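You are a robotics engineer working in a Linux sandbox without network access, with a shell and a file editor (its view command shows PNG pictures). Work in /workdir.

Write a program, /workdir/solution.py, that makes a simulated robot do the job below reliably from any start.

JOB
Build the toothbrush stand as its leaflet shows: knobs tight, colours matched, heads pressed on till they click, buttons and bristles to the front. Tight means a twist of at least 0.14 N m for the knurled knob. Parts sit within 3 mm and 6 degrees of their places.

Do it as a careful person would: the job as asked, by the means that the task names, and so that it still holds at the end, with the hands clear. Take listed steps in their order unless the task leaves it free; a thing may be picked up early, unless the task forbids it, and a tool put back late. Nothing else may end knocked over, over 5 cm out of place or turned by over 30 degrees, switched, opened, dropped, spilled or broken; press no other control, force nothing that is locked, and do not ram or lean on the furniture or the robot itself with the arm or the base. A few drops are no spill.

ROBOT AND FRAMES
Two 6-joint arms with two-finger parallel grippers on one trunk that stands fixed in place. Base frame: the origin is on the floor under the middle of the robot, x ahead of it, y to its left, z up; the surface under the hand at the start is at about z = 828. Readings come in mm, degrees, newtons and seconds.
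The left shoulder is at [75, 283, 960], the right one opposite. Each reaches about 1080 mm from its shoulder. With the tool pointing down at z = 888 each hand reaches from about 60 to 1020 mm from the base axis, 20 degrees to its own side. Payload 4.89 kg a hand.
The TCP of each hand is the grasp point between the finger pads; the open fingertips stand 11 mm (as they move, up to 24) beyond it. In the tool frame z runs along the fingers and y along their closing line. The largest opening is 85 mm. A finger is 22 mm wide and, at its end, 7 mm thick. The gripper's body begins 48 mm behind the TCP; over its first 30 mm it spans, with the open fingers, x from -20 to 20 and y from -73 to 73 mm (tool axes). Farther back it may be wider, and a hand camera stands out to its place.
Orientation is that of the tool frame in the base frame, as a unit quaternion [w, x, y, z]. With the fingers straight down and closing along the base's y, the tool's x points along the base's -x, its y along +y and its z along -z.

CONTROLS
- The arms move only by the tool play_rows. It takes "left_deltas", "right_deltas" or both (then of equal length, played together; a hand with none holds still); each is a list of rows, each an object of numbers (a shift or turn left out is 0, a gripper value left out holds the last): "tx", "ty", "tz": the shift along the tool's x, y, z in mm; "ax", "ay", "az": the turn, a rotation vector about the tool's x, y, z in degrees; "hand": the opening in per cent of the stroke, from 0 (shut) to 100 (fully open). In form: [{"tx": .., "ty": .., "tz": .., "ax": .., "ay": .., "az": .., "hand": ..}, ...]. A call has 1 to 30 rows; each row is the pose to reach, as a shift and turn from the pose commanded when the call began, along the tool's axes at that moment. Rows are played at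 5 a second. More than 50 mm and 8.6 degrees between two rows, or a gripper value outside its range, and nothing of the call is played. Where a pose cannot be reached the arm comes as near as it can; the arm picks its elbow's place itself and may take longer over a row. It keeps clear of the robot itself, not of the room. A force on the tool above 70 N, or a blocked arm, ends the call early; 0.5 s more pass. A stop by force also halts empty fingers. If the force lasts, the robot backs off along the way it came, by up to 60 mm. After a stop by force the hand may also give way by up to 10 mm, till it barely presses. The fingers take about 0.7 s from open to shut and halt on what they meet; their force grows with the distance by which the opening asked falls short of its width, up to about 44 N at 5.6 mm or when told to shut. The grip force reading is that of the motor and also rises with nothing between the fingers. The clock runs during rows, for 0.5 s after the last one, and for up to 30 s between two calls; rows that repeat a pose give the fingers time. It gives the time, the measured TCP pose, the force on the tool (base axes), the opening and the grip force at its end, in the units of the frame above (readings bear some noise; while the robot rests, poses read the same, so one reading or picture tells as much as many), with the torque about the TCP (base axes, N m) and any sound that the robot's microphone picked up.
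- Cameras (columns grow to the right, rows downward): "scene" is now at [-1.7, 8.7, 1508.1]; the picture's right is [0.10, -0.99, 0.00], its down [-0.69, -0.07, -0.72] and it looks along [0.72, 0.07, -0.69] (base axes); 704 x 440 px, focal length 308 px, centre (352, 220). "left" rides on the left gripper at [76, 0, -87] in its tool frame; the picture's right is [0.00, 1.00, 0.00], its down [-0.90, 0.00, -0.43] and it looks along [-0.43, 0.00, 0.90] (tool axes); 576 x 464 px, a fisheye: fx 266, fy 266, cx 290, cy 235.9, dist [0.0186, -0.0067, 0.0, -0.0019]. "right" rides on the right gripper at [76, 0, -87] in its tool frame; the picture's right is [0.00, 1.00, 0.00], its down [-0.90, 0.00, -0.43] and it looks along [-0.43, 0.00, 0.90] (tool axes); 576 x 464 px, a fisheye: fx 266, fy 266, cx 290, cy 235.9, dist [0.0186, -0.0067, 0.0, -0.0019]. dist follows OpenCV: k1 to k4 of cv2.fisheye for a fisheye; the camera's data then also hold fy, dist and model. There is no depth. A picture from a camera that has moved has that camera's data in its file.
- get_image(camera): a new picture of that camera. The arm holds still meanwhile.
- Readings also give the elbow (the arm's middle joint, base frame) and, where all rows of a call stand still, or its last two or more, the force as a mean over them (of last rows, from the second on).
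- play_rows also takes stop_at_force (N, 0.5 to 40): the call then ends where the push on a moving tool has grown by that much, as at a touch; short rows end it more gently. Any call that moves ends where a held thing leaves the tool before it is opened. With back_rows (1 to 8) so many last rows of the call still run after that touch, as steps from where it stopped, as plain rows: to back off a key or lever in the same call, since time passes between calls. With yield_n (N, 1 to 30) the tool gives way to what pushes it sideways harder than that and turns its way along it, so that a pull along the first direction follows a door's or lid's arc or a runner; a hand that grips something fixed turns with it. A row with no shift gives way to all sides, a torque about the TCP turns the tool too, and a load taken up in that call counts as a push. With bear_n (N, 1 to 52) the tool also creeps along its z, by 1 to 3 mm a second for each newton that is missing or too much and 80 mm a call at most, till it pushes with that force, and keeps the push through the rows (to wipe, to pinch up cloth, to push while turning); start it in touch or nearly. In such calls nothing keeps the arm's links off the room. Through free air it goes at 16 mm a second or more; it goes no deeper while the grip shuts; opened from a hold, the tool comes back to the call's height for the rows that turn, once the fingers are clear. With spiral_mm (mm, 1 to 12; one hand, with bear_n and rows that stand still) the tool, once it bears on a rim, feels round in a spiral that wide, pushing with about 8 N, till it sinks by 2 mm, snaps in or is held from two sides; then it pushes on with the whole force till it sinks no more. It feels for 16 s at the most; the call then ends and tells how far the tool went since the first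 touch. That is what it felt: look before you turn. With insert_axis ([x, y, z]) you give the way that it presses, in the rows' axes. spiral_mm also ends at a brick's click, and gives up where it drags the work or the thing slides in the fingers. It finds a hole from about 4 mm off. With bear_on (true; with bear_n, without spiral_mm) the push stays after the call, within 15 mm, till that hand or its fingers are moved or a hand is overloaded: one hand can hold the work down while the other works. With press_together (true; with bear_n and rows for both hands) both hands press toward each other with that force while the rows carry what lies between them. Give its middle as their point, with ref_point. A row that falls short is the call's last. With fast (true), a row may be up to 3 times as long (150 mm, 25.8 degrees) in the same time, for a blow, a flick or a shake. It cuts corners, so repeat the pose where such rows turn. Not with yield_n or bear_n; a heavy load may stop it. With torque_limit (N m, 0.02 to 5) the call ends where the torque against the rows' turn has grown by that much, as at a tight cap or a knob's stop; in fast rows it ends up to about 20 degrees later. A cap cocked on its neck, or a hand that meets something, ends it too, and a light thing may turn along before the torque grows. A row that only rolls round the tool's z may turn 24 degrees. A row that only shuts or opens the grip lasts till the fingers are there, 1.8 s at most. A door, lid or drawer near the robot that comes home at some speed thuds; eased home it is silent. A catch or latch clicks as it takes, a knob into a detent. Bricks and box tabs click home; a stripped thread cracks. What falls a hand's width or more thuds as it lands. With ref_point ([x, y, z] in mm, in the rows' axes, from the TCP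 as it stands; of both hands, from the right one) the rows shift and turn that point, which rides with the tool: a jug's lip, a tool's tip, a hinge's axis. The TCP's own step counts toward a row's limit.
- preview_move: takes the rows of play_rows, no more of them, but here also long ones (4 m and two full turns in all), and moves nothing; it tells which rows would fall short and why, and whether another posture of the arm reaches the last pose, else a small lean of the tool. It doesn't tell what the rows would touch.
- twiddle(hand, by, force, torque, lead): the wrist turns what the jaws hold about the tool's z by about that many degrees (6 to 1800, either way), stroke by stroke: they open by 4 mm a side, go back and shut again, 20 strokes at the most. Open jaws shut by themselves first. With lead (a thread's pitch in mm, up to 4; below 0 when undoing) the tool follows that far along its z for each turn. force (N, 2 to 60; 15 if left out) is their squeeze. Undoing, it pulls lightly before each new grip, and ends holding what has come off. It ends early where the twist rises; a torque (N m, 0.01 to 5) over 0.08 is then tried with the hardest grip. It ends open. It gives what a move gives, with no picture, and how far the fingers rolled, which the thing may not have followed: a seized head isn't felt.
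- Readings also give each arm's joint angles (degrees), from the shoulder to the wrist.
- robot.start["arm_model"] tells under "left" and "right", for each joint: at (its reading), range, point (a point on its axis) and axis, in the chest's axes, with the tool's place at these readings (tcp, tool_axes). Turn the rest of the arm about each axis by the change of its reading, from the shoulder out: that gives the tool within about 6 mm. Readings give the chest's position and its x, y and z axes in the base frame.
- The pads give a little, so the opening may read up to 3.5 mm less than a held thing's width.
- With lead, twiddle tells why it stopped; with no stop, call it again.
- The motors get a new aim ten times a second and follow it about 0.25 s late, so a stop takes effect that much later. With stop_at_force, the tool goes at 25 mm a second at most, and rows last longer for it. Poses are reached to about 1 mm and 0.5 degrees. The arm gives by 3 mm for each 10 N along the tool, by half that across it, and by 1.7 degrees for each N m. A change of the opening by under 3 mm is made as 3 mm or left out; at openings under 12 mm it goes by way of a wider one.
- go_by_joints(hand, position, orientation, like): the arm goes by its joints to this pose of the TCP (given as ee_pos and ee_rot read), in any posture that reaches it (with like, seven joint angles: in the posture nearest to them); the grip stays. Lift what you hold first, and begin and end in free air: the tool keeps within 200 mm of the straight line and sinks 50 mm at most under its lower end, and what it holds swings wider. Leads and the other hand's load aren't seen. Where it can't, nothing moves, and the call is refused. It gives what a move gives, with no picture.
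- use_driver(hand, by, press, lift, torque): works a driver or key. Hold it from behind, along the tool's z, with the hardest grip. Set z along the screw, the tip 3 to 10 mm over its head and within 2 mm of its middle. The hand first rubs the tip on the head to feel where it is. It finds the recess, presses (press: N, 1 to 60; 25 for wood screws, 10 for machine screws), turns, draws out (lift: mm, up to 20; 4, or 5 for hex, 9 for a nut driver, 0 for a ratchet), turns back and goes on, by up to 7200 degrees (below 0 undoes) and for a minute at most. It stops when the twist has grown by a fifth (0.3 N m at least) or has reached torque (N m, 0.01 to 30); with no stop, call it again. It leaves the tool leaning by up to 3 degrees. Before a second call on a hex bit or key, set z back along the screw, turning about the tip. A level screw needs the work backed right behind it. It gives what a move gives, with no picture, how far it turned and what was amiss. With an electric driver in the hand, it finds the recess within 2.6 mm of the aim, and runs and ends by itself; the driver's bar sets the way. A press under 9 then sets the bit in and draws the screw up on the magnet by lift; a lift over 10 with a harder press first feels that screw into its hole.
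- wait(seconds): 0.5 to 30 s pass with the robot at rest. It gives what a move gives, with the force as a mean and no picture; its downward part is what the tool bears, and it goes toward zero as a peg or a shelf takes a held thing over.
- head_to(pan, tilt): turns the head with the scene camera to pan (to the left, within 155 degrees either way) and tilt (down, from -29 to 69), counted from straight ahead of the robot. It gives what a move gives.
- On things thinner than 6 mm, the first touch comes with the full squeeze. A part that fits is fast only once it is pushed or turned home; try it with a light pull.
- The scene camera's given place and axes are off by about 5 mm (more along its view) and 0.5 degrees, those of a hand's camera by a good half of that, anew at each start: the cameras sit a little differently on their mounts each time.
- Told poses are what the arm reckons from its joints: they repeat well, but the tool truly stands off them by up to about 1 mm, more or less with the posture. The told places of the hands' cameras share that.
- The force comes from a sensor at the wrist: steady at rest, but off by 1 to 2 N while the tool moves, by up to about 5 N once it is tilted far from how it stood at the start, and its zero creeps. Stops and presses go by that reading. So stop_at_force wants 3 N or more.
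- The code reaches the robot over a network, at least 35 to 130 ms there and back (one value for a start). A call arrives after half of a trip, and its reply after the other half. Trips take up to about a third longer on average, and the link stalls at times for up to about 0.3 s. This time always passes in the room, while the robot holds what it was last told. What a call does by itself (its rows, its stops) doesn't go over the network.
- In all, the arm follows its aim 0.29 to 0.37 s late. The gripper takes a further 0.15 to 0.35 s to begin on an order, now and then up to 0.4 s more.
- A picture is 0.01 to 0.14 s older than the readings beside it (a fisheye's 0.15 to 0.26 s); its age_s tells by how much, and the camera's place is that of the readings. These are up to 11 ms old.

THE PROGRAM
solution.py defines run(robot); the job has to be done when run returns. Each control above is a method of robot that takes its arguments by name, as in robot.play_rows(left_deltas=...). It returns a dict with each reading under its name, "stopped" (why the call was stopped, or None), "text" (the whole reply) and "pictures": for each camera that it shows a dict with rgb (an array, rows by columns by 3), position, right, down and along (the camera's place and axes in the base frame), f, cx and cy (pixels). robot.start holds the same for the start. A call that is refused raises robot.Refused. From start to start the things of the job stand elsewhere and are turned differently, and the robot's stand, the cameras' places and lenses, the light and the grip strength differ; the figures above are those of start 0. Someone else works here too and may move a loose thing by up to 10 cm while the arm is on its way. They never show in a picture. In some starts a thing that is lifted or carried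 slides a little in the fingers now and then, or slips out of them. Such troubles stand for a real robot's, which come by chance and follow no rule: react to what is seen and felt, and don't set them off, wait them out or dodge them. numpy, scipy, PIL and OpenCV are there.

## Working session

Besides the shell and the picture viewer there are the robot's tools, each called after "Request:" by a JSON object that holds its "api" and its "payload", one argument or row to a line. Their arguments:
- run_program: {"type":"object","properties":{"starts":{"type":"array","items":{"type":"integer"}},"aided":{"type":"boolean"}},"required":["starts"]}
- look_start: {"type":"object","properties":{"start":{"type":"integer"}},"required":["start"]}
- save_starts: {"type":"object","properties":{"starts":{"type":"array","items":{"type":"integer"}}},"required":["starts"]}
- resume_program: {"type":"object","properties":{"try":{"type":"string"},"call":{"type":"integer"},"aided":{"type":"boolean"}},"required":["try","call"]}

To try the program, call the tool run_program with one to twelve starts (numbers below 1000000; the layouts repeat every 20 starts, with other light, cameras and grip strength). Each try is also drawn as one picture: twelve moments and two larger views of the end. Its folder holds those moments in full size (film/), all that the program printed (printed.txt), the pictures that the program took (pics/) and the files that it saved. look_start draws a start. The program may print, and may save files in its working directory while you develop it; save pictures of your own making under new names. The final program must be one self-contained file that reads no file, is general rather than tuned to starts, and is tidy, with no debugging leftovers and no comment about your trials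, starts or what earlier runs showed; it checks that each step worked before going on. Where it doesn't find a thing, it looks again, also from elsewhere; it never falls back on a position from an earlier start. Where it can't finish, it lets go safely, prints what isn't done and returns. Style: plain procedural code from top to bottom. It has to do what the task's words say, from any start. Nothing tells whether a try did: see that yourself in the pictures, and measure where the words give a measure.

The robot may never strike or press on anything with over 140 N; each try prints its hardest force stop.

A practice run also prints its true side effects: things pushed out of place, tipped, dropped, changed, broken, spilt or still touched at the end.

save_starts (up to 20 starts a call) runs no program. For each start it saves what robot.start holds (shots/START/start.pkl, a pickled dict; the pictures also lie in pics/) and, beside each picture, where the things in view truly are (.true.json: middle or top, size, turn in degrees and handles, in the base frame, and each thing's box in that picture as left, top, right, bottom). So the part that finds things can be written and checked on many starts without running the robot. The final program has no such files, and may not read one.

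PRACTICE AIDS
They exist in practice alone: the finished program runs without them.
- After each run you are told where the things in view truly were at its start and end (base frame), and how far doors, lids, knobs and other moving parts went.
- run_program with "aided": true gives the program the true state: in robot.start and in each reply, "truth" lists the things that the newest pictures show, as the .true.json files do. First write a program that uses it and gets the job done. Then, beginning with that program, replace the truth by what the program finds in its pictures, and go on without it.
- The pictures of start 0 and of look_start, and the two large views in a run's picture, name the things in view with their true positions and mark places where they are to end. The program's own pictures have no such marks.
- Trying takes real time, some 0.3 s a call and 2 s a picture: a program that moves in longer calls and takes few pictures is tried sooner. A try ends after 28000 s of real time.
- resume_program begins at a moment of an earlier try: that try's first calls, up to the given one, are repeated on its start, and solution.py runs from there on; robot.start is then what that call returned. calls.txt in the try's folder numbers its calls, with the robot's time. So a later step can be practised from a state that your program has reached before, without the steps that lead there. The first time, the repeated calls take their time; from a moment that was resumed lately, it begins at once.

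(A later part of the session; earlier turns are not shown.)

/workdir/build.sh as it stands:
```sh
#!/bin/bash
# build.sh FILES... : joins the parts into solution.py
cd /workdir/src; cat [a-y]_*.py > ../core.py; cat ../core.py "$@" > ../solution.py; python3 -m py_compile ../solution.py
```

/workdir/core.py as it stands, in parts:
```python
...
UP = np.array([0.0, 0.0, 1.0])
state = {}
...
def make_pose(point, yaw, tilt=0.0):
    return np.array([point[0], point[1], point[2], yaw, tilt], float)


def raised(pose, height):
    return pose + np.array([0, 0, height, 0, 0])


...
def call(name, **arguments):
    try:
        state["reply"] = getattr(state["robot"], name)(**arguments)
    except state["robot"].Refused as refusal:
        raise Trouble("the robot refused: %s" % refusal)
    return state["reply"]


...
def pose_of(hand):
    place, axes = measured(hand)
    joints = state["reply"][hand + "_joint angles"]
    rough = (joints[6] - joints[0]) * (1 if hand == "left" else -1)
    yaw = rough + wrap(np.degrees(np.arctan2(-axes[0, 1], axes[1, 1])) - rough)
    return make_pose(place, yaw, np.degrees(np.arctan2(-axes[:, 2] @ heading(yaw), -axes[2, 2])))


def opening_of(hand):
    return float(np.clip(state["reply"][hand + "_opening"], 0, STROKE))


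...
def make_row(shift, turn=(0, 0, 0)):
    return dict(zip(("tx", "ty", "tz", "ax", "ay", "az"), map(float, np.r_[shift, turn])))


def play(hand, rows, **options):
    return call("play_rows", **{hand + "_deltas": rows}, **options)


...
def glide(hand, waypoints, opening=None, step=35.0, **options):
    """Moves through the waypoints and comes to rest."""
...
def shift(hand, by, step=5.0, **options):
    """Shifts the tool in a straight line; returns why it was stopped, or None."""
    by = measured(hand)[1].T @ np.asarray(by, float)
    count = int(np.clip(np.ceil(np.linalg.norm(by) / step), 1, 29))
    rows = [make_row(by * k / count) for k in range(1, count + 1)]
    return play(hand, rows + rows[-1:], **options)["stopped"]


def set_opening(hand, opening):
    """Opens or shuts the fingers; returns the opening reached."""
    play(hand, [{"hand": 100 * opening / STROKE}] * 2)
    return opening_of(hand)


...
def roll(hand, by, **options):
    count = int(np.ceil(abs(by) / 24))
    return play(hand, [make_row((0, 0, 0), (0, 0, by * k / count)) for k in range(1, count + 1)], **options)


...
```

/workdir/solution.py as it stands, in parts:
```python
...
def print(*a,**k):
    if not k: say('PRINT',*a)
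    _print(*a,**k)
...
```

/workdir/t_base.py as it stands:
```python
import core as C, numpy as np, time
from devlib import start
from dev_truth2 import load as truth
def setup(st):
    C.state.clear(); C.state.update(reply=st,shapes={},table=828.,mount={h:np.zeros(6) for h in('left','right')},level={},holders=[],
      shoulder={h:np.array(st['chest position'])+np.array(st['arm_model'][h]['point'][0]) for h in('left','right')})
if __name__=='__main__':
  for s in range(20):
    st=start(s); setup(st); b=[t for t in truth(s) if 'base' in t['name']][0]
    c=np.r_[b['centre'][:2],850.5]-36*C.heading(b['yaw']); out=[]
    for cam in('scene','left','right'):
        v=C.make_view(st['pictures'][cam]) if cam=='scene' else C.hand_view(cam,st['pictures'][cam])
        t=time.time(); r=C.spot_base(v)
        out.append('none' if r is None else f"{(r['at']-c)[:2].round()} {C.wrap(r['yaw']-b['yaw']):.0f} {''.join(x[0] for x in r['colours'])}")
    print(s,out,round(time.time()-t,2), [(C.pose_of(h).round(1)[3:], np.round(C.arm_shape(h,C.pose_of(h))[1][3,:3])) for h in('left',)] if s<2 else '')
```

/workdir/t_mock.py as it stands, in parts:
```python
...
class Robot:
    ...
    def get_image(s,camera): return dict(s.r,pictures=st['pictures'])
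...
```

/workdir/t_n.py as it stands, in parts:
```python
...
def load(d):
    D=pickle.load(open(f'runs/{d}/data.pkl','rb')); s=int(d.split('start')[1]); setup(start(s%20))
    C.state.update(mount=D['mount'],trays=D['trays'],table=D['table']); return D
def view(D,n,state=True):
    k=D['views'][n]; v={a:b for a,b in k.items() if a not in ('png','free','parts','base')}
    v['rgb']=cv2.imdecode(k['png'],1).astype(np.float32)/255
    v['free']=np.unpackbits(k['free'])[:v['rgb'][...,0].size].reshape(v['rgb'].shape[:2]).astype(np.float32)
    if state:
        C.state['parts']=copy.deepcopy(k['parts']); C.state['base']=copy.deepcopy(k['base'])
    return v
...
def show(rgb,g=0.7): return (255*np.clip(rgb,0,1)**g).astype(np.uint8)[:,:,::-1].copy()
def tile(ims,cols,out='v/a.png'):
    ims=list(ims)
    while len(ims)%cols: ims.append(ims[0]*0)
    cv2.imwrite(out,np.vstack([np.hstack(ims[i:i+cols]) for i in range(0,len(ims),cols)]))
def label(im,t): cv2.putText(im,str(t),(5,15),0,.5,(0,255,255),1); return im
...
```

View /workdir/v/a.png

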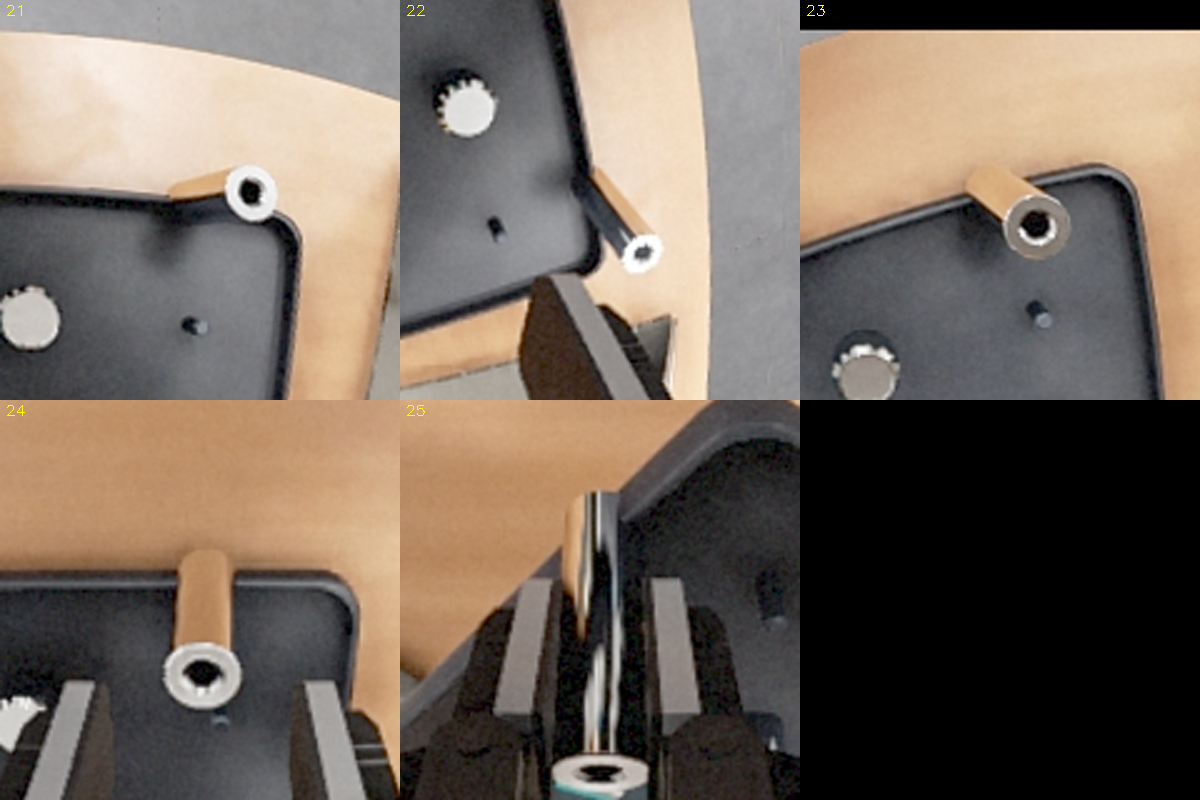

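```bash
cd /workdir && cut -c1-170 runs/013_start2/out.txt | sed -n '/INSTALL knob/,$p' | head -24; echo; cut -c1-200 runs/013_start18/out.txt | sed -n '/INSTALL beaker/,$p'; echo;  cut -c1-200 runs/013_start5/out.txt | sed -n '/INSTALL beaker/,$p'; grep -h "inspect" runs/013_start{5,18,2}/out.txt | cut -c1-150
```

```text
 165.6 INSTALL knob -106.0 cpu 9
 165.6  plan ('left', [770.0, 385.0, 859.0, 0.0, 0.0], 0, [775.0, 166.0, 919.0], 0)
 170.1  find knob False [769.5, 385.1, 831.8] err [55.5, 2.1, -0.2] yaw -2.0 lean 0.0/0  v34
 170.1   ! take the knob is not where it was 
 170.1 PRINT Mishap: the knob is not where it was
 170.1 RECOVER [768.9, 385.4, 893.6, -0.1, -0.2] F=[0.4, 0.0, -0.6] op=40.5
 184.9  find knob True [828.1, 314.7, 831.8] err [0.1, -0.3, -0.2] yaw 20.0 lean 0.0/0 0.95(54) v37
 206.2  find knob True [828.6, 315.3, 831.8] err [0.6, 0.3, -0.2] yaw 20.0 lean 0.0/0 0.58(55) v42
 206.2  examined True err [0.6, 0.3, -0.2] yaw 20.0 lean 0.0/0 [-0.0, -0.0, 1.0]
 206.2  plan ('left', [829.0, 315.0, 859.0, -0.0, 0.0], 0, [775.0, 166.0, 919.0], 0)
 213.8   ! take the left hand was stopped: stopped in row 7 (left hand): the force on the tool changed by as much as was asked; the commanded pose now lies on the row's l
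 213.8 PRINT Mishap: the left hand was stopped: stopped in row 7 (left hand): the force on the tool changed by as much as was asked; the commanded pose now lies on the ro
 213.8 RECOVER [828.8, 315.2, 868.5, 0.3, -0.3] F=[0.6, 0.9, 1.7] op=40.1
 228.6  find knob True [829.0, 315.0, 831.8] err [1.0, -0.0, -0.2] yaw 20.0 lean 0.0/0 0.84(49) v45
 250.3  find knob True [828.8, 315.2, 831.8] err [0.8, 0.2, -0.2] yaw 20.0 lean 0.0/0 0.53(50) v50
 250.3  examined True err [0.8, 0.2, -0.2] yaw 20.0 lean 0.0/0 [-0.0, 0.0, 1.0]
 250.3  plan ('left', [829.0, 315.0, 859.0, -0.0, 0.0], 0, [775.0, 166.0, 919.0], 0)
 257.9   ! take the left hand was stopped: stopped in row 7 (left hand): the force on the tool changed by as much as was asked; the commanded pose now lies on the row's l
 257.9 PRINT Mishap: the left hand was stopped: stopped in row 7 (left hand): the force on the tool changed by as much as was asked; the commanded pose now lies on the ro
 257.9 RECOVER [829.4, 314.9, 868.3, -0.1, -0.0] F=[0.4, 0.1, 0.5] op=40.5
 272.8  find knob True [828.9, 315.1, 831.8] err [0.9, 0.1, -0.2] yaw 20.0 lean 0.0/0 0.88(51) v53
 294.5  find knob True [828.4, 315.4, 831.8] err [0.4, 0.4, -0.2] yaw 20.0 lean 0.0/0 0.58(55) v58
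 294.5  examined True err [0.4, 0.4, -0.2] yaw 20.0 lean 0.0/0 [-0.0, 0.0, 1.0]
 294.5  plan ('left', [828.0, 315.0, 859.0, -0.0, 0.0], 0, [775.0, 166.0, 919.0], 0)

 718.0 INSTALL beaker 159.0 cpu 20
 718.0  plan ('right', [617.0, 245.0, 905.0, -30.0, 0.0], -60, [707.0, 99.0, 851.0], 0)
 723.1  find beaker True [617.7, 245.8, 832.2] err [0.7, 0.8, 0.7] yaw -40.0 lean 0.0/0 0.99(75) v67
 729.0  took True [617.5, 245.7, 905.8, -30.0, -0.1] F=[-0.8, -0.6, 2.4] op=55.6
 733.8  stand False [735.2, -57.8, 850.7] 100.18 0.16(10)
 733.8  grip [-4.4, -0.3, 75.6] err [1.7, -3.9, -2.0] yaw -39.7 lean 0.8/0 0.28(17) v68
 735.0  poise miss [-0.5, 0.3, -0.5] [706.0, 101.8, 934.8, -60.3, 0.5] F=[-0.4, -0.1, 0.1] op=55.6
 736.3  down 4 N left 7.4 [706.2, 102.1, 930.7, -60.3, 0.5] F=[-0.3, -0.3, 1.3] op=55.6
 737.5  stand False [735.2, -57.8, 850.7] 100.18 0.17(9)
 737.5  grip [-9.3, -0.2, 76.3] err [3.1, -5.1, -2.8] yaw -39.3 lean 3.7/1 0.47(29) v69
 738.8  poise miss [-0.1, 0.6, -0.4] [705.8, 101.3, 935.9, -60.3, 4.3] F=[0.1, -0.2, -1.6] op=55.6
 740.1  down 4 N left 5.7 [705.7, 101.4, 930.2, -60.3, 4.3] F=[-0.4, -0.2, 0.5] op=55.6
 743.5  poise miss [0.6, -0.2, -0.0] [705.5, 100.7, 935.5, -60.1, 4.2] F=[-0.7, 0.1, -0.7] op=55.6
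 744.9  down 4 N left 5.6 [705.6, 100.6, 930.1, -60.1, 4.2] F=[-0.5, -0.2, 0.8] op=55.6
 747.2  poise miss [0.2, -0.1, 0.3] [704.9, 103.6, 935.2, -60.0, 4.3] F=[-0.2, 0.1, -0.2] op=55.6
 748.6  down 4 N left 6.2 [705.2, 103.2, 930.7, -60.1, 4.4] F=[-0.7, -0.6, 0.9] op=55.6
 752.0  poise miss [-0.0, -0.5, 0.1] [706.8, 102.5, 935.3, -60.1, 4.1] F=[-0.1, -0.2, -1.0] op=55.6
 753.4  down 4 N left 6.2 [706.7, 102.4, 930.6, -60.1, 4.1] F=[-0.5, 0.7, 0.7] op=55.6
 755.7  poise miss [0.4, -0.5, 0.5] [703.3, 102.4, 935.0, -60.1, 4.2] F=[0.2, -0.3, -1.1] op=55.6
 757.1  down 4 N left 5.6 [703.5, 102.3, 930.0, -60.1, 4.1] F=[-0.3, -0.1, 0.1] op=55.6
 759.4  poise miss [-0.6, -0.2, 0.2] [705.1, 100.7, 935.3, -60.1, 4.2] F=[-0.4, 0.4, -1.2] op=55.6
 760.7  down 4 N left 5.3 [704.7, 100.7, 929.7, -60.1, 4.1] F=[-0.2, -0.2, 0.5] op=55.6
 768.2  stand True [734.5, -57.9, 850.7] 100.1 0.45(85) 0.45(85)
 768.2  inspect beaker False False [-0.5, -1.3, 2.3] err [0.2, -0.5, -1.5] yaw -39.1 lean 0.3/11 z 3.6 0.50(76) v71
 768.2 PRINT Mishap: the beaker is not seen to be home
 768.2 RECOVER [701.2, -22.1, 1080.7, 0.2, -19.7] F=[-0.2, -1.0, 0.7] op=85.0
 774.4  stand True [734.8, -57.8, 850.7] 100.09 0.45(85) 0.45(85)
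 780.4  inspect beaker True True [0.6, -2.0, 0.0] err [1.7, -1.6, -3.8] yaw -178.9 lean 0.3/11 z 1.1 0.43(98) v74
 784.6 PRINT The stand is built.
 784.6 END

 784.2 INSTALL beaker 159.0 cpu 22
 784.2  plan ('left', [694.0, 362.0, 905.0, -30.0, 0.0], -75, [785.0, 204.0, 850.0], 0)
 794.1  find beaker True [694.1, 361.6, 831.9] err [0.1, -0.4, 0.4] yaw -178.0 lean 0.0/0 0.99(75) v81
 799.8  took True [693.8, 361.9, 904.9, -30.0, 0.1] F=[0.3, 0.1, 0.1] op=56.2
 804.7  stand False [757.9, 47.0, 850.4] 80.35 0.00(0)
 804.7  grip [-0.5, -0.0, 73.0] err [-0.2, 0.3, -0.8] yaw -178.0 lean 0.5/0 0.18(11) v82
 806.0  poise miss [0.5, -0.1, -0.1] [784.0, 204.3, 931.5, -75.0, 0.1] F=[0.5, -0.1, -0.3] op=56.2
 807.8  down 4 N left 2.5 [783.9, 203.9, 922.9, -75.0, 0.1] F=[0.4, -0.2, 0.7] op=56.2
 815.5  stand True [758.5, 46.6, 850.4] 80.46 0.42(79) 0.11(21)
 815.5  inspect beaker True True [-0.9, -0.4, 0.0] err [-0.1, -1.0, 0.9] yaw 37.5 lean 0.2/0 z 0.2 0.51(77) v84
 819.4 PRINT The stand is built.
 819.4 END
 107.2  inspect spacer True True [0.1, 0.4, 0.0] err [-0.8, -0.8, 0.9] yaw 137.3 lean 0.0/0 z -0.5 0.54(26) v26
 134.5  inspect spacer True True [0.0, -0.4, 0.0] err [-0.7, -1.5, 0.9] yaw -41.6 lean 0.0/0 z -2.4 0.58(28) v29
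 160.6  inspect plate True True [0.4, 0.3, 0.0] err [-1.0, -0.7, 0.4] yaw -179.7 lean 0.1/0 z 0.0 0.89(167) v33
 285.5  inspect knob True True [-0.5, -0.2, -5.5] err [-0.7, -1.1, 0.4] yaw -157.7 lean 0.0/0 z -4.7 0.75(15) 0.70(14) v36
 426.2  inspect knob False False [-0.5, -0.2, 0.1] err [-1.0, -0.7, 6.0] yaw -2.2 lean 0.1/0 z 0.0 0.00(0) 0.00(0) v40
 441.9  inspect knob True True [-0.0, 0.1, -5.5] err [-0.7, -0.8, 0.4] yaw 153.4 lean 0.0/0 z -4.9 0.70(39) 0.68(38) v43
 478.7  inspect orange handle True True [0.1, -0.1, 0.0] err [-1.2, 0.7, 0.4] yaw -0.6 lean 0.1/0 z -1.7 0.78(59) v46
 512.1  inspect green handle True True [-0.1, 0.0, 0.0] err [-1.1, 0.2, 0.4] yaw -0.7 lean 0.1/0 z -1.2 0.82(62) v49
 544.2  inspect pink handle True True [-0.1, -0.0, 0.0] err [-0.9, 0.8, 0.4] yaw -0.6 lean 0.5/0 z -1.5 0.81(61) v52
 583.8  inspect blue handle True True [-0.0, 0.0, 0.0] err [-0.9, 0.5, 0.4] yaw -0.6 lean 0.2/0 z -0.4 0.78(59) v57
 654.2  inspect orange head True True [1.1, -1.1, -13.0] err [-1.8, 0.1, 0.4] yaw -0.3 lean 0.0/0 z -1.9 0.46(26) 0.45(25) v68
 700.7  inspect green head True True [1.2, -1.0, -13.0] err [-1.9, -0.7, 0.4] yaw -0.4 lean 0.0/0 z -4.8 0.47(27) 0.46(26) v72
 741.6  inspect pink head True True [0.8, -1.3, -13.0] err [-1.3, -0.4, 0.4] yaw -0.4 lean 0.1/0 z -6.1 0.70(40) 0.70(40) v76
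 784.2  inspect blue head True True [0.9, -0.6, -13.0] err [-1.6, -0.1, 0.4] yaw 0.3 lean 0.0/1 z -5.9 0.89(51) 0.88(50) v80
 815.5  inspect beaker True True [-0.9, -0.4, 0.0] err [-0.1, -1.0, 0.9] yaw 37.5 lean 0.2/0 z 0.2 0.51(77) v84
 115.3  inspect spacer True True [0.3, -0.3, 0.0] err [-0.9, 0.4, 1.2] yaw 145.4 lean 0.0/0 z -0.8 0.56(27) v27
 142.1  inspect spacer True True [-0.4, -0.4, 0.0] err [-0.7, 0.3, 1.2] yaw 56.4 lean 0.0/0 z -0.0 0.69(33) v30
 168.0  inspect plate True True [-0.3, -0.1, 0.0] err [0.2, 0.0, 0.7] yaw -179.7 lean 0.4/0 z -0.1 0.80(150) v34
 289.1  inspect knob True True [-0.4, 0.1, -5.5] err [-0.4, 0.7, 0.7] yaw -164.8 lean 0.0/0 z -4.3 0.79(15) 0.84(16) v37
 425.9  inspect knob True True [0.1, 0.1, -5.5] err [0.5, 1.1, 0.7] yaw -147.8 lean 0.0/0 z -4.5 0.79(15) 0.79(15) v41
 457.2  inspect orange handle True True [-0.1, -0.1, 0.0] err [0.6, -1.0, 0.7] yaw 0.1 lean 0.4/0 z -2.3 0.78(59) v44
 492.7  inspect green handle True True [-0.1, -0.0, 0.0] err [1.0, -0.4, 0.7] yaw 0.1 lean 0.4/0 z -2.2 0.75(57) v47
 525.9  inspect pink handle True True [-0.1, -0.0, 0.0] err [-0.4, 0.0, 0.7] yaw -0.8 lean 0.3/0 z 1.7 0.61(46) v50
 556.4  inspect blue handle True True [-0.0, -0.0, 0.0] err [0.2, -0.8, 0.7] yaw 0.2 lean 0.1/0 z -1.7 0.63(48) v53
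 587.1  inspect orange head True True [1.2, 0.1, -13.0] err [-0.1, -0.2, 0.7] yaw 0.3 lean 0.1/0 z -6.9 0.72(41) 0.68(39) v56
 623.4  inspect green head True True [0.9, 0.5, -13.0] err [-0.2, 1.1, 0.7] yaw 0.2 lean 0.0/0 z -5.7 0.79(45) 0.75(43) v59
 663.1  inspect pink head True True [-0.8, 0.2, -13.0] err [-2.9, 0.1, 0.7] yaw 0.2 lean 0.0/0 z -5.5 0.91(52) 0.91(52) v62
 718.0  inspect blue head True True [-1.2, 0.3, -13.0] err [-4.0, -0.8, 0.7] yaw 0.2 lean 0.1/2 z -6.0 0.96(55) 0.96(55) v66
 768.2  inspect beaker False False [-0.5, -1.3, 2.3] err [0.2, -0.5, -1.5] yaw -39.1 lean 0.3/11 z 3.6 0.50(76) v71
 780.4  inspect beaker True True [0.6, -2.0, 0.0] err [1.7, -1.6, -3.8] yaw -178.9 lean 0.3/11 z 1.1 0.43(98) v74
 110.1  inspect spacer True True [-0.0, -0.6, 0.0] err [-0.7, -0.3, 0.8] yaw 106.2 lean 0.0/0 z 0.0 0.79(38) v26
 136.7  inspect spacer True True [-0.3, -0.0, 0.0] err [0.1, 0.5, 0.8] yaw 16.2 lean 0.0/0 z -0.4 0.60(29) v29
 165.6  inspect plate True True [-0.3, -0.0, 0.0] err [-0.1, -0.1, 0.3] yaw -0.1 lean 0.6/0 z -0.6 0.83(156) v33
```

```bash
cd /workdir && sed -n '/INSTALL orange head/,/INSTALL green/p' runs/013_start5/out.txt | cut -c1-170 | head -14; cat > t_x.py <<'EOF'
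from t_n import *
ims=[]
D=load('013_start2')
for n in (35,40): ims.append(label(show(view(D,n)['rgb'],.55),n))
D=load('013_start18')
for n in (68,70): ims.append(label(show(view(D,n)['rgb']),n))
D=load('013_start5')
for n in (82,58): ims.append(label(show(view(D,n)['rgb']),n))
tile(ims,3)
EOF
python3 t_x.py
```

```text
 583.8 INSTALL orange head 67.5 cpu 17
 583.8  plan ('right', [718.0, -271.0, 888.0, -0.0, 20.0], 170, [768.0, 113.0, 993.0], 0)
 588.6  find orange head False [717.5, -271.1, 831.9] err [0.5, -0.1, -0.1] yaw -0.1 lean 0.0/0 0.12(7) v58
 588.6   ! take the orange head is not where it was 
 588.6 PRINT Mishap: the orange head is not where it was
 588.6 RECOVER [717.8, -271.5, 941.6, 0.1, 20.0] F=[-0.4, 0.4, -0.2] op=26.9
 603.6  find orange head True [717.4, -271.5, 831.9] err [0.4, -0.5, -0.1] yaw -0.1 lean 0.0/0 0.61(104) v61
 624.1  find orange head True [718.0, -271.2, 831.9] err [1.0, -0.2, -0.1] yaw -0.1 lean 0.0/0 0.57(165) v66
 624.1  examined True err [1.0, -0.2, -0.1] yaw -0.1 lean 0.0/0 [0.0, 0.0, 1.0]
 624.1  plan ('right', [718.0, -271.0, 888.0, -0.0, 20.0], 170, [768.0, 113.0, 993.0], 0)
 634.2  took True [717.7, -271.8, 888.0, -0.3, 20.1] F=[-0.2, -0.3, 1.0] op=12.9
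 643.0  stand True [757.2, 47.6, 850.4] 80.67 0.37(67)
 643.0  grip [-19.7, 1.1, 52.2] err [-0.8, -0.7, -0.2] yaw -0.0 lean 0.3/1 0.55(28) v67
 643.0  aim [-0.2, -1.3, -0.0] 0.51(37)
```

View /workdir/v/a.png

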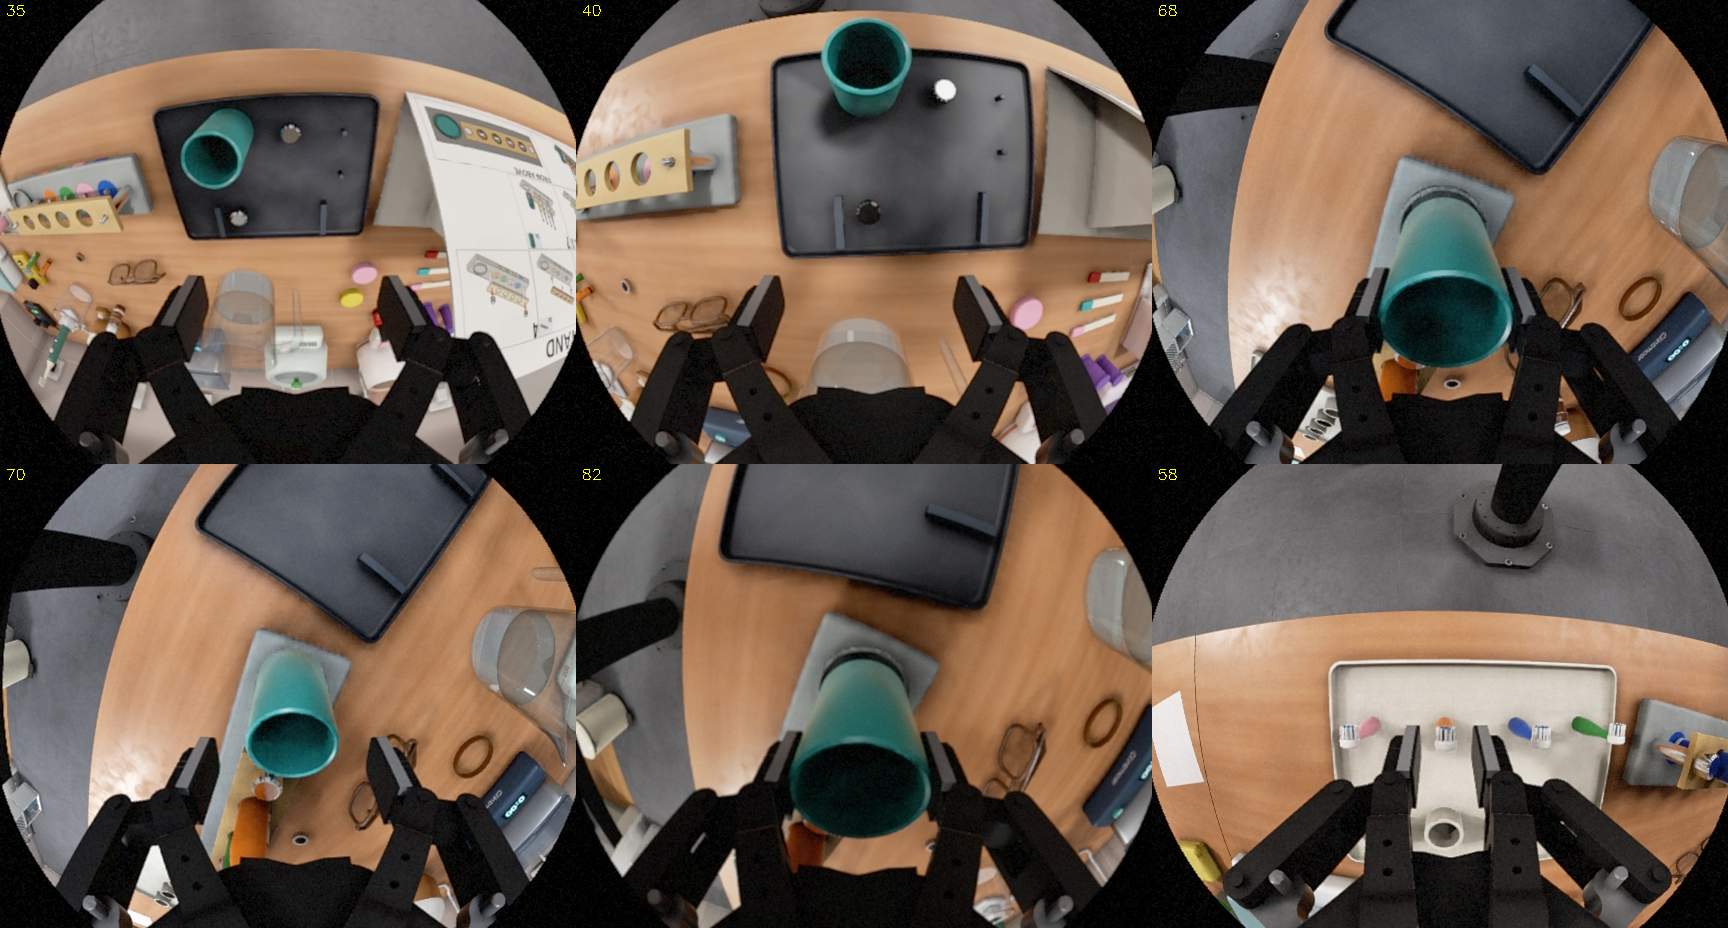

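```bash
cd /workdir && cat > src/z_jam.py <<'EOF'

def run(robot):
    st=robot.start
    state.update(robot=robot,reply=st,parts=[],shapes={},trays={},holders=[],table=828.,mount={h:np.zeros(6) for h in('left','right')},shoulder={'left':np.array([60,420,960.]),'right':np.array([60,-420,960.])})
    h='left'
    def rep(t,pic=True):
        r=call('wait',seconds=0.5); s=''
        if pic:
            q=robot.get_image(camera=h); s=[(t['name'][:6],list(map(int,t['centre'])),t['yaw'],t['tilt']) for t in q.get('truth',[]) if 'spacer' in t['name'] and t['centre'][1]>500 or 'tray' in t['name']]
        print(t,np.round(pose_of(h),1).tolist(),r.get(h+'_mean force'),r[h+'_ft_torque'],s)
    rep('start')
    shift(h,UP*4); rep('up4',0)
    shift(h,UP*4); rep('up8')
    call('wait',seconds=4); rep('waited',0)
    for a in (24,24,24,-72,-72,144,-72):
        r=roll(h,a); print('  roll',a,r[h+'_ft_torque'],r['stopped']); rep('rolled',a in(144,))
    rep('after rolls')
    for k in range(3):
        for a in (8,-8):
            r=play(h,[make_row((0,0,0),(a/2,0,0)),make_row((0,0,0),(a,0,0)),make_row((0,0,0),(a,0,0))],ref_point=[0,0,40]); print('  rock',a,r[h+'_ft_torque'],r[h+'_contact_force'])
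            r=play(h,[make_row((0,0,0),(-a/2,0,0)),make_row((0,0,0),(-a,0,0)),make_row((0,0,0),(-a,0,0))],ref_point=[0,0,40])
        rep('rocked')
EOF
./build.sh z_jam.py
```

```text
(no output)
```

Request:
{"api": "resume_program", "payload": {
  "try": "013_start13",
  "call": 54,
  "aided": true
}}

```text
start 13: the program ran to its end; ended at 138 s after 44 calls; force stops 0; side effects: tb spacer0 on the floor; tb spacer1 is still touched; picture: runs/014_start13/film.png
truly, at the start (base frame, mm): toothbrush stand base middle [738.0, 121.0, 876.0], turned -86.0 degrees; spacer tube middle [647.0, 439.0, 859.0], turned 85.0 degrees; spacer tube middle [632.0, 546.0, 860.0], turned 157.0 degrees; bamboo rack plate middle [795.0, 460.0, 850.0], turned -90.0 degrees; rinsing beaker middle [690.0, 365.0, 874.0], turned -132.0 degrees; blue brush handle middle [748.0, -241.0, 907.0], turned -94.0 degrees; pink brush handle middle [756.0, -117.0, 907.0], turned -94.0 degrees; green brush handle middle [745.0, -303.0, 907.0], turned -94.0 degrees; orange brush handle middle [752.0, -179.0, 907.0], turned -94.0 degrees; knurled knob middle [675.0, 490.0, 841.0], turned -90.0 degrees; knurled knob middle [730.0, 490.0, 841.0], turned -90.0 degrees; blue brush head middle [656.0, -173.0, 866.0], turned -94.0 degrees; pink brush head middle [648.0, -297.0, 866.0], turned -94.0 degrees; green brush head middle [659.0, -111.0, 866.0], turned -94.0 degrees; orange brush head middle [652.0, -235.0, 866.0], turned -94.0 degrees; toothbrush tray middle [700.0, -207.0, 841.0], turned -94.0 degrees
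truly, at the end (base frame, mm): toothbrush stand base middle [738.0, 121.0, 876.0], turned -86.0 degrees; spacer tube middle [279.0, 466.0, 7.0], turned 60.0 degrees; spacer tube middle [630.0, 546.0, 869.0], turned -154.0 degrees; bamboo rack plate middle [802.0, 573.0, 853.0], turned -59.0 degrees; rinsing beaker middle [798.0, 457.0, 876.0], turned -77.0 degrees; blue brush handle middle [748.0, -241.0, 907.0], turned -94.0 degrees; pink brush handle middle [756.0, -117.0, 907.0], turned -94.0 degrees; green brush handle middle [745.0, -303.0, 907.0], turned -94.0 degrees; orange brush handle middle [752.0, -179.0, 907.0], turned -94.0 degrees; knurled knob middle [701.0, 541.0, 847.0], turned -43.0 degrees; knurled knob middle [739.0, 579.0, 846.0], turned -43.0 degrees; blue brush head middle [656.0, -173.0, 866.0], turned -94.0 degrees; pink brush head middle [648.0, -297.0, 866.0], turned -94.0 degrees; green brush head middle [659.0, -111.0, 866.0], turned -94.0 degrees; orange brush head middle [652.0, -235.0, 866.0], turned -94.0 degrees; stand parts tray middle [760.0, 564.0, 842.0], turned -41.0 degrees
start [632.3, 546.8, 878.4, 0.1, -0.3] [0.7, -0.19, 0.19] [-0.05, 0.03, 0.01] [('spacer', [632, 546, 860], 157.0, 0), ('stand ', [730, 460, 837], -90.0, 0)]
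up4 [632.2, 546.8, 881.8, 0.1, -0.1] [0.77, -0.14, -2.31] [0.02, 0.11, -0.01] 
up8 [632.4, 547.1, 886.3, 0.0, -0.0] [0.22, -0.05, -2.71] [0.08, 0.09, -0.04] [('spacer', [632, 547, 869], 157.0, 1), ('stand ', [730, 461, 842], -90.0, 2)]
waited [632.4, 547.1, 886.4, 0.1, -0.1] [0.02, 0.19, -2.27] [-0.02, 0.08, -0.03] 
  roll 24 [0.0, -0.04, 0.26] None
rolled [632.5, 547.1, 886.3, -23.5, -0.1] [0.25, 1.2, -2.04] [-0.02, 0.01, 0.24] 
  roll 24 [0.03, -0.01, 0.4] None
rolled [632.7, 547.5, 886.9, -47.4, -0.0] [0.92, 1.85, -2.15] [0.08, 0.02, 0.36] 
  roll 24 [-0.01, 0.04, 0.06] None
rolled [632.2, 546.5, 886.5, -71.9, -0.1] [0.57, -0.15, -2.03] [-0.04, 0.04, 0.0] 
  roll -72 [-0.05, 0.04, -0.22] None
rolled [632.3, 547.1, 886.5, -0.3, -0.2] [1.4, -1.23, -2.39] [-0.09, 0.01, -0.18] 
  roll -72 [-0.02, 0.11, -0.25] None
rolled [632.2, 546.5, 886.1, 71.7, 0.1] [0.05, -0.76, -2.26] [-0.03, 0.05, -0.23] 
  roll 144 [-0.05, 0.02, 0.09] None
rolled [632.8, 547.0, 886.3, -71.8, 0.1] [0.37, 0.32, -1.83] [0.02, 0.05, 0.04] [('spacer', [632, 550, 868], 140.0, 0), ('stand ', [700, 439, 841], -107.0, 2)]
  roll -72 [-0.08, 0.02, -0.27] None
rolled [632.5, 546.6, 886.6, -0.5, 0.1] [-0.01, -1.42, -1.8] [-0.06, 0.0, -0.24] 
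after rolls [632.5, 546.6, 886.6, -0.5, 0.1] [-0.01, -1.47, -1.82] [-0.08, 0.02, -0.24] [('spacer', [630, 546, 868], -155.0, 0), ('stand ', [760, 562, 841], -42.0, 2)]
  rock 8 [0.8, -0.23, -0.02] [-2.0, -2.5, 2.7]
  rock -8 [-0.48, 0.03, -0.01] [0.3, 0.4, -0.7]
rocked [632.1, 546.5, 886.3, -0.2, -0.2] [0.35, -0.07, -2.16] [0.01, 0.05, -0.02] [('spacer', [630, 546, 868], -154.0, 0), ('stand ', [759, 562, 841], -42.0, 2)]
  rock 8 [0.85, -0.27, -0.06] [-1.7, -2.1, 3.1]
  rock -8 [-0.48, 0.06, -0.03] [-0.8, 1.5, -0.2]
rocked [632.5, 546.3, 886.5, -0.1, -0.2] [0.55, -0.15, -1.99] [0.04, 0.08, -0.04] [('spacer', [630, 546, 868], -154.0, 0), ('stand ', [760, 563, 841], -41.0, 2)]
  rock 8 [1.04, -0.1, -0.03] [-1.4, -3.0, 2.6]
  rock -8 [-0.5, 0.11, -0.07] [-0.3, 0.9, -0.4]
rocked [632.4, 546.6, 887.1, -0.1, 0.1] [0.64, -0.19, -2.04] [0.01, 0.05, -0.08] [('spacer', [630, 546, 869], -154.0, 0), ('stand ', [760, 564, 842], -41.0, 2)]
```

```bash
cd /workdir && cat > src/z_jam.py <<'EOF'

def run(robot):
    st=robot.start
    state.update(robot=robot,reply=st,parts=[],shapes={},trays={},holders=[],table=828.,mount={h:np.zeros(6) for h in('left','right')},shoulder={'left':np.array([60,420,960.]),'right':np.array([60,-420,960.])})
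    h='left'
    def rep(t,pic=True):
        r=call('wait',seconds=0.5); s=''
        if pic:
            q=robot.get_image(camera=h); s=[(t['name'][:6],list(map(int,t['centre'])),t['yaw'],t['tilt']) for t in q.get('truth',[]) if 'spacer' in t['name'] and t['centre'][1]>500 or 'tray' in t['name']]
        print(t,np.round(pose_of(h),1).tolist(),r.get(h+'_mean force'),r[h+'_ft_torque'],opening_of(h),s)
    def rock(a):
        n=int(abs(a)//4); return play(h,[make_row((0,0,0),(a*k/n,0,0)) for k in list(range(1,n+1))+[n]],ref_point=[0,0,40])
    p0=pose_of(h)
    shift(h,UP*5)
    for a in (8,8,8,8): rock(a); rep('in plane')
    rock(-32); rep('back')
    set_opening(h,34); glide(h,[raised(p0,30),make_pose(p0+[0,0,30,0,0],90),make_pose(p0,90)]); set_opening(h,0); shift(h,UP*5); rep('regripped')
    for a in (8,8,8,8): rock(a); rep('across')
    rock(-32); rep('back')
EOF
./build.sh z_jam.py
```

```text
(no output)
```

Request:
{"api": "resume_program", "payload": {
  "try": "013_start13",
  "call": 54,
  "aided": true
}}

```text
start 13: the program ran to its end; ended at 128 s after 37 calls; force stops 0; side effects: tb spacer1 is still touched; picture: runs/015_start13/film.png
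truly, at the start (base frame, mm): toothbrush stand base middle [738.0, 121.0, 876.0], turned -86.0 degrees; spacer tube middle [647.0, 439.0, 859.0], turned 85.0 degrees; spacer tube middle [632.0, 546.0, 860.0], turned 157.0 degrees; bamboo rack plate middle [795.0, 460.0, 850.0], turned -90.0 degrees; rinsing beaker middle [690.0, 365.0, 874.0], turned -132.0 degrees; blue brush handle middle [748.0, -241.0, 907.0], turned -94.0 degrees; pink brush handle middle [756.0, -117.0, 907.0], turned -94.0 degrees; green brush handle middle [745.0, -303.0, 907.0], turned -94.0 degrees; orange brush handle middle [752.0, -179.0, 907.0], turned -94.0 degrees; knurled knob middle [675.0, 490.0, 841.0], turned -90.0 degrees; knurled knob middle [730.0, 490.0, 841.0], turned -90.0 degrees; blue brush head middle [656.0, -173.0, 866.0], turned -94.0 degrees; pink brush head middle [648.0, -297.0, 866.0], turned -94.0 degrees; green brush head middle [659.0, -111.0, 866.0], turned -94.0 degrees; orange brush head middle [652.0, -235.0, 866.0], turned -94.0 degrees; toothbrush tray middle [700.0, -207.0, 841.0], turned -94.0 degrees
truly, at the end (base frame, mm): toothbrush stand base middle [738.0, 121.0, 876.0], turned -86.0 degrees; spacer tube middle [640.0, 477.0, 843.0], turned -4.0 degrees; spacer tube middle [633.0, 547.0, 867.0], turned 152.0 degrees; bamboo rack plate middle [747.0, 468.0, 849.0], turned -100.0 degrees; rinsing beaker middle [646.0, 362.0, 875.0], turned -131.0 degrees; blue brush handle middle [748.0, -241.0, 907.0], turned -94.0 degrees; pink brush handle middle [756.0, -117.0, 907.0], turned -94.0 degrees; green brush handle middle [745.0, -303.0, 907.0], turned -94.0 degrees; orange brush handle middle [752.0, -179.0, 907.0], turned -94.0 degrees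; knurled knob middle [672.0, 487.0, 845.0], turned -94.0 degrees; knurled knob middle [707.0, 489.0, 845.0], turned -90.0 degrees; blue brush head middle [656.0, -173.0, 866.0], turned -94.0 degrees; pink brush head middle [648.0, -297.0, 866.0], turned -94.0 degrees; green brush head middle [659.0, -111.0, 866.0], turned -94.0 degrees; orange brush head middle [652.0, -235.0, 866.0], turned -94.0 degrees; stand parts tray middle [724.0, 451.0, 840.0], turned -95.0 degrees
in plane [632.3, 552.5, 882.5, 0.1, -0.1] [-0.33, -0.05, -1.62] [0.43, -0.05, -0.02] 15.9 [('spacer', [632, 550, 865], 157.0, 7), ('stand ', [730, 461, 844], -90.0, 3)]
in plane [631.6, 558.4, 881.8, 0.2, -0.2] [-1.98, -0.78, -0.11] [0.48, -0.15, 0.08] 15.9 [('spacer', [630, 553, 865], 158.0, 15), ('stand ', [731, 462, 850], -90.0, 6)]
in plane [631.7, 563.4, 881.7, 0.1, -0.1] [-5.26, -0.79, 6.34] [0.69, -0.08, 0.12] 15.9 [('spacer', [630, 556, 866], 159.0, 22), ('stand ', [729, 462, 857], -90.0, 9)]
in plane [631.6, 568.4, 880.8, 0.1, 0.0] [-5.15, -1.08, 10.48] [0.59, -0.18, 0.19] 15.9 [('spacer', [629, 560, 867], 159.0, 30), ('stand ', [725, 460, 864], -92.0, 12)]
back [633.3, 546.3, 883.9, 0.1, 0.0] [0.61, -1.37, 1.97] [-0.61, -0.05, 0.04] 15.9 [('spacer', [630, 546, 870], 154.0, 2), ('stand ', [724, 454, 842], -93.0, 2)]
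regripped [633.0, 546.4, 882.3, 89.8, -0.2] [0.33, 0.08, -2.68] [0.05, 0.08, 0.0] 15.9 [('spacer', [633, 547, 865], 153.0, 3), ('stand ', [725, 453, 839], -94.0, 1)]
across [626.9, 546.1, 882.1, 89.8, -0.0] [0.0, 0.04, -2.27] [-0.09, 0.37, -0.08] 15.9 [('spacer', [630, 547, 865], 153.0, 8), ('stand ', [724, 452, 851], -94.0, 7)]
across [621.8, 546.7, 881.1, 89.9, 0.2] [0.21, 0.35, -2.11] [-0.1, 0.38, -0.03] 15.9 [('spacer', [627, 547, 865], 151.0, 16), ('stand ', [721, 452, 864], -95.0, 15)]
across [616.3, 546.4, 879.2, 89.7, -0.2] [0.25, 0.84, -2.0] [-0.07, 0.35, -0.02] 15.9 [('spacer', [624, 547, 863], 150.0, 23), ('stand ', [717, 451, 877], -95.0, 22)]
across [611.7, 546.6, 876.5, 89.9, 0.1] [-0.36, 0.19, -2.14] [-0.08, 0.23, -0.03] 15.9 [('spacer', [621, 547, 862], 148.0, 31), ('stand ', [710, 451, 890], -95.0, 31)]
back [632.8, 546.1, 883.7, 89.9, 0.1] [-0.36, 0.48, -2.62] [0.03, 0.08, -0.02] 15.9 [('spacer', [633, 547, 867], 152.0, 2), ('stand ', [724, 451, 840], -95.0, 1)]
```

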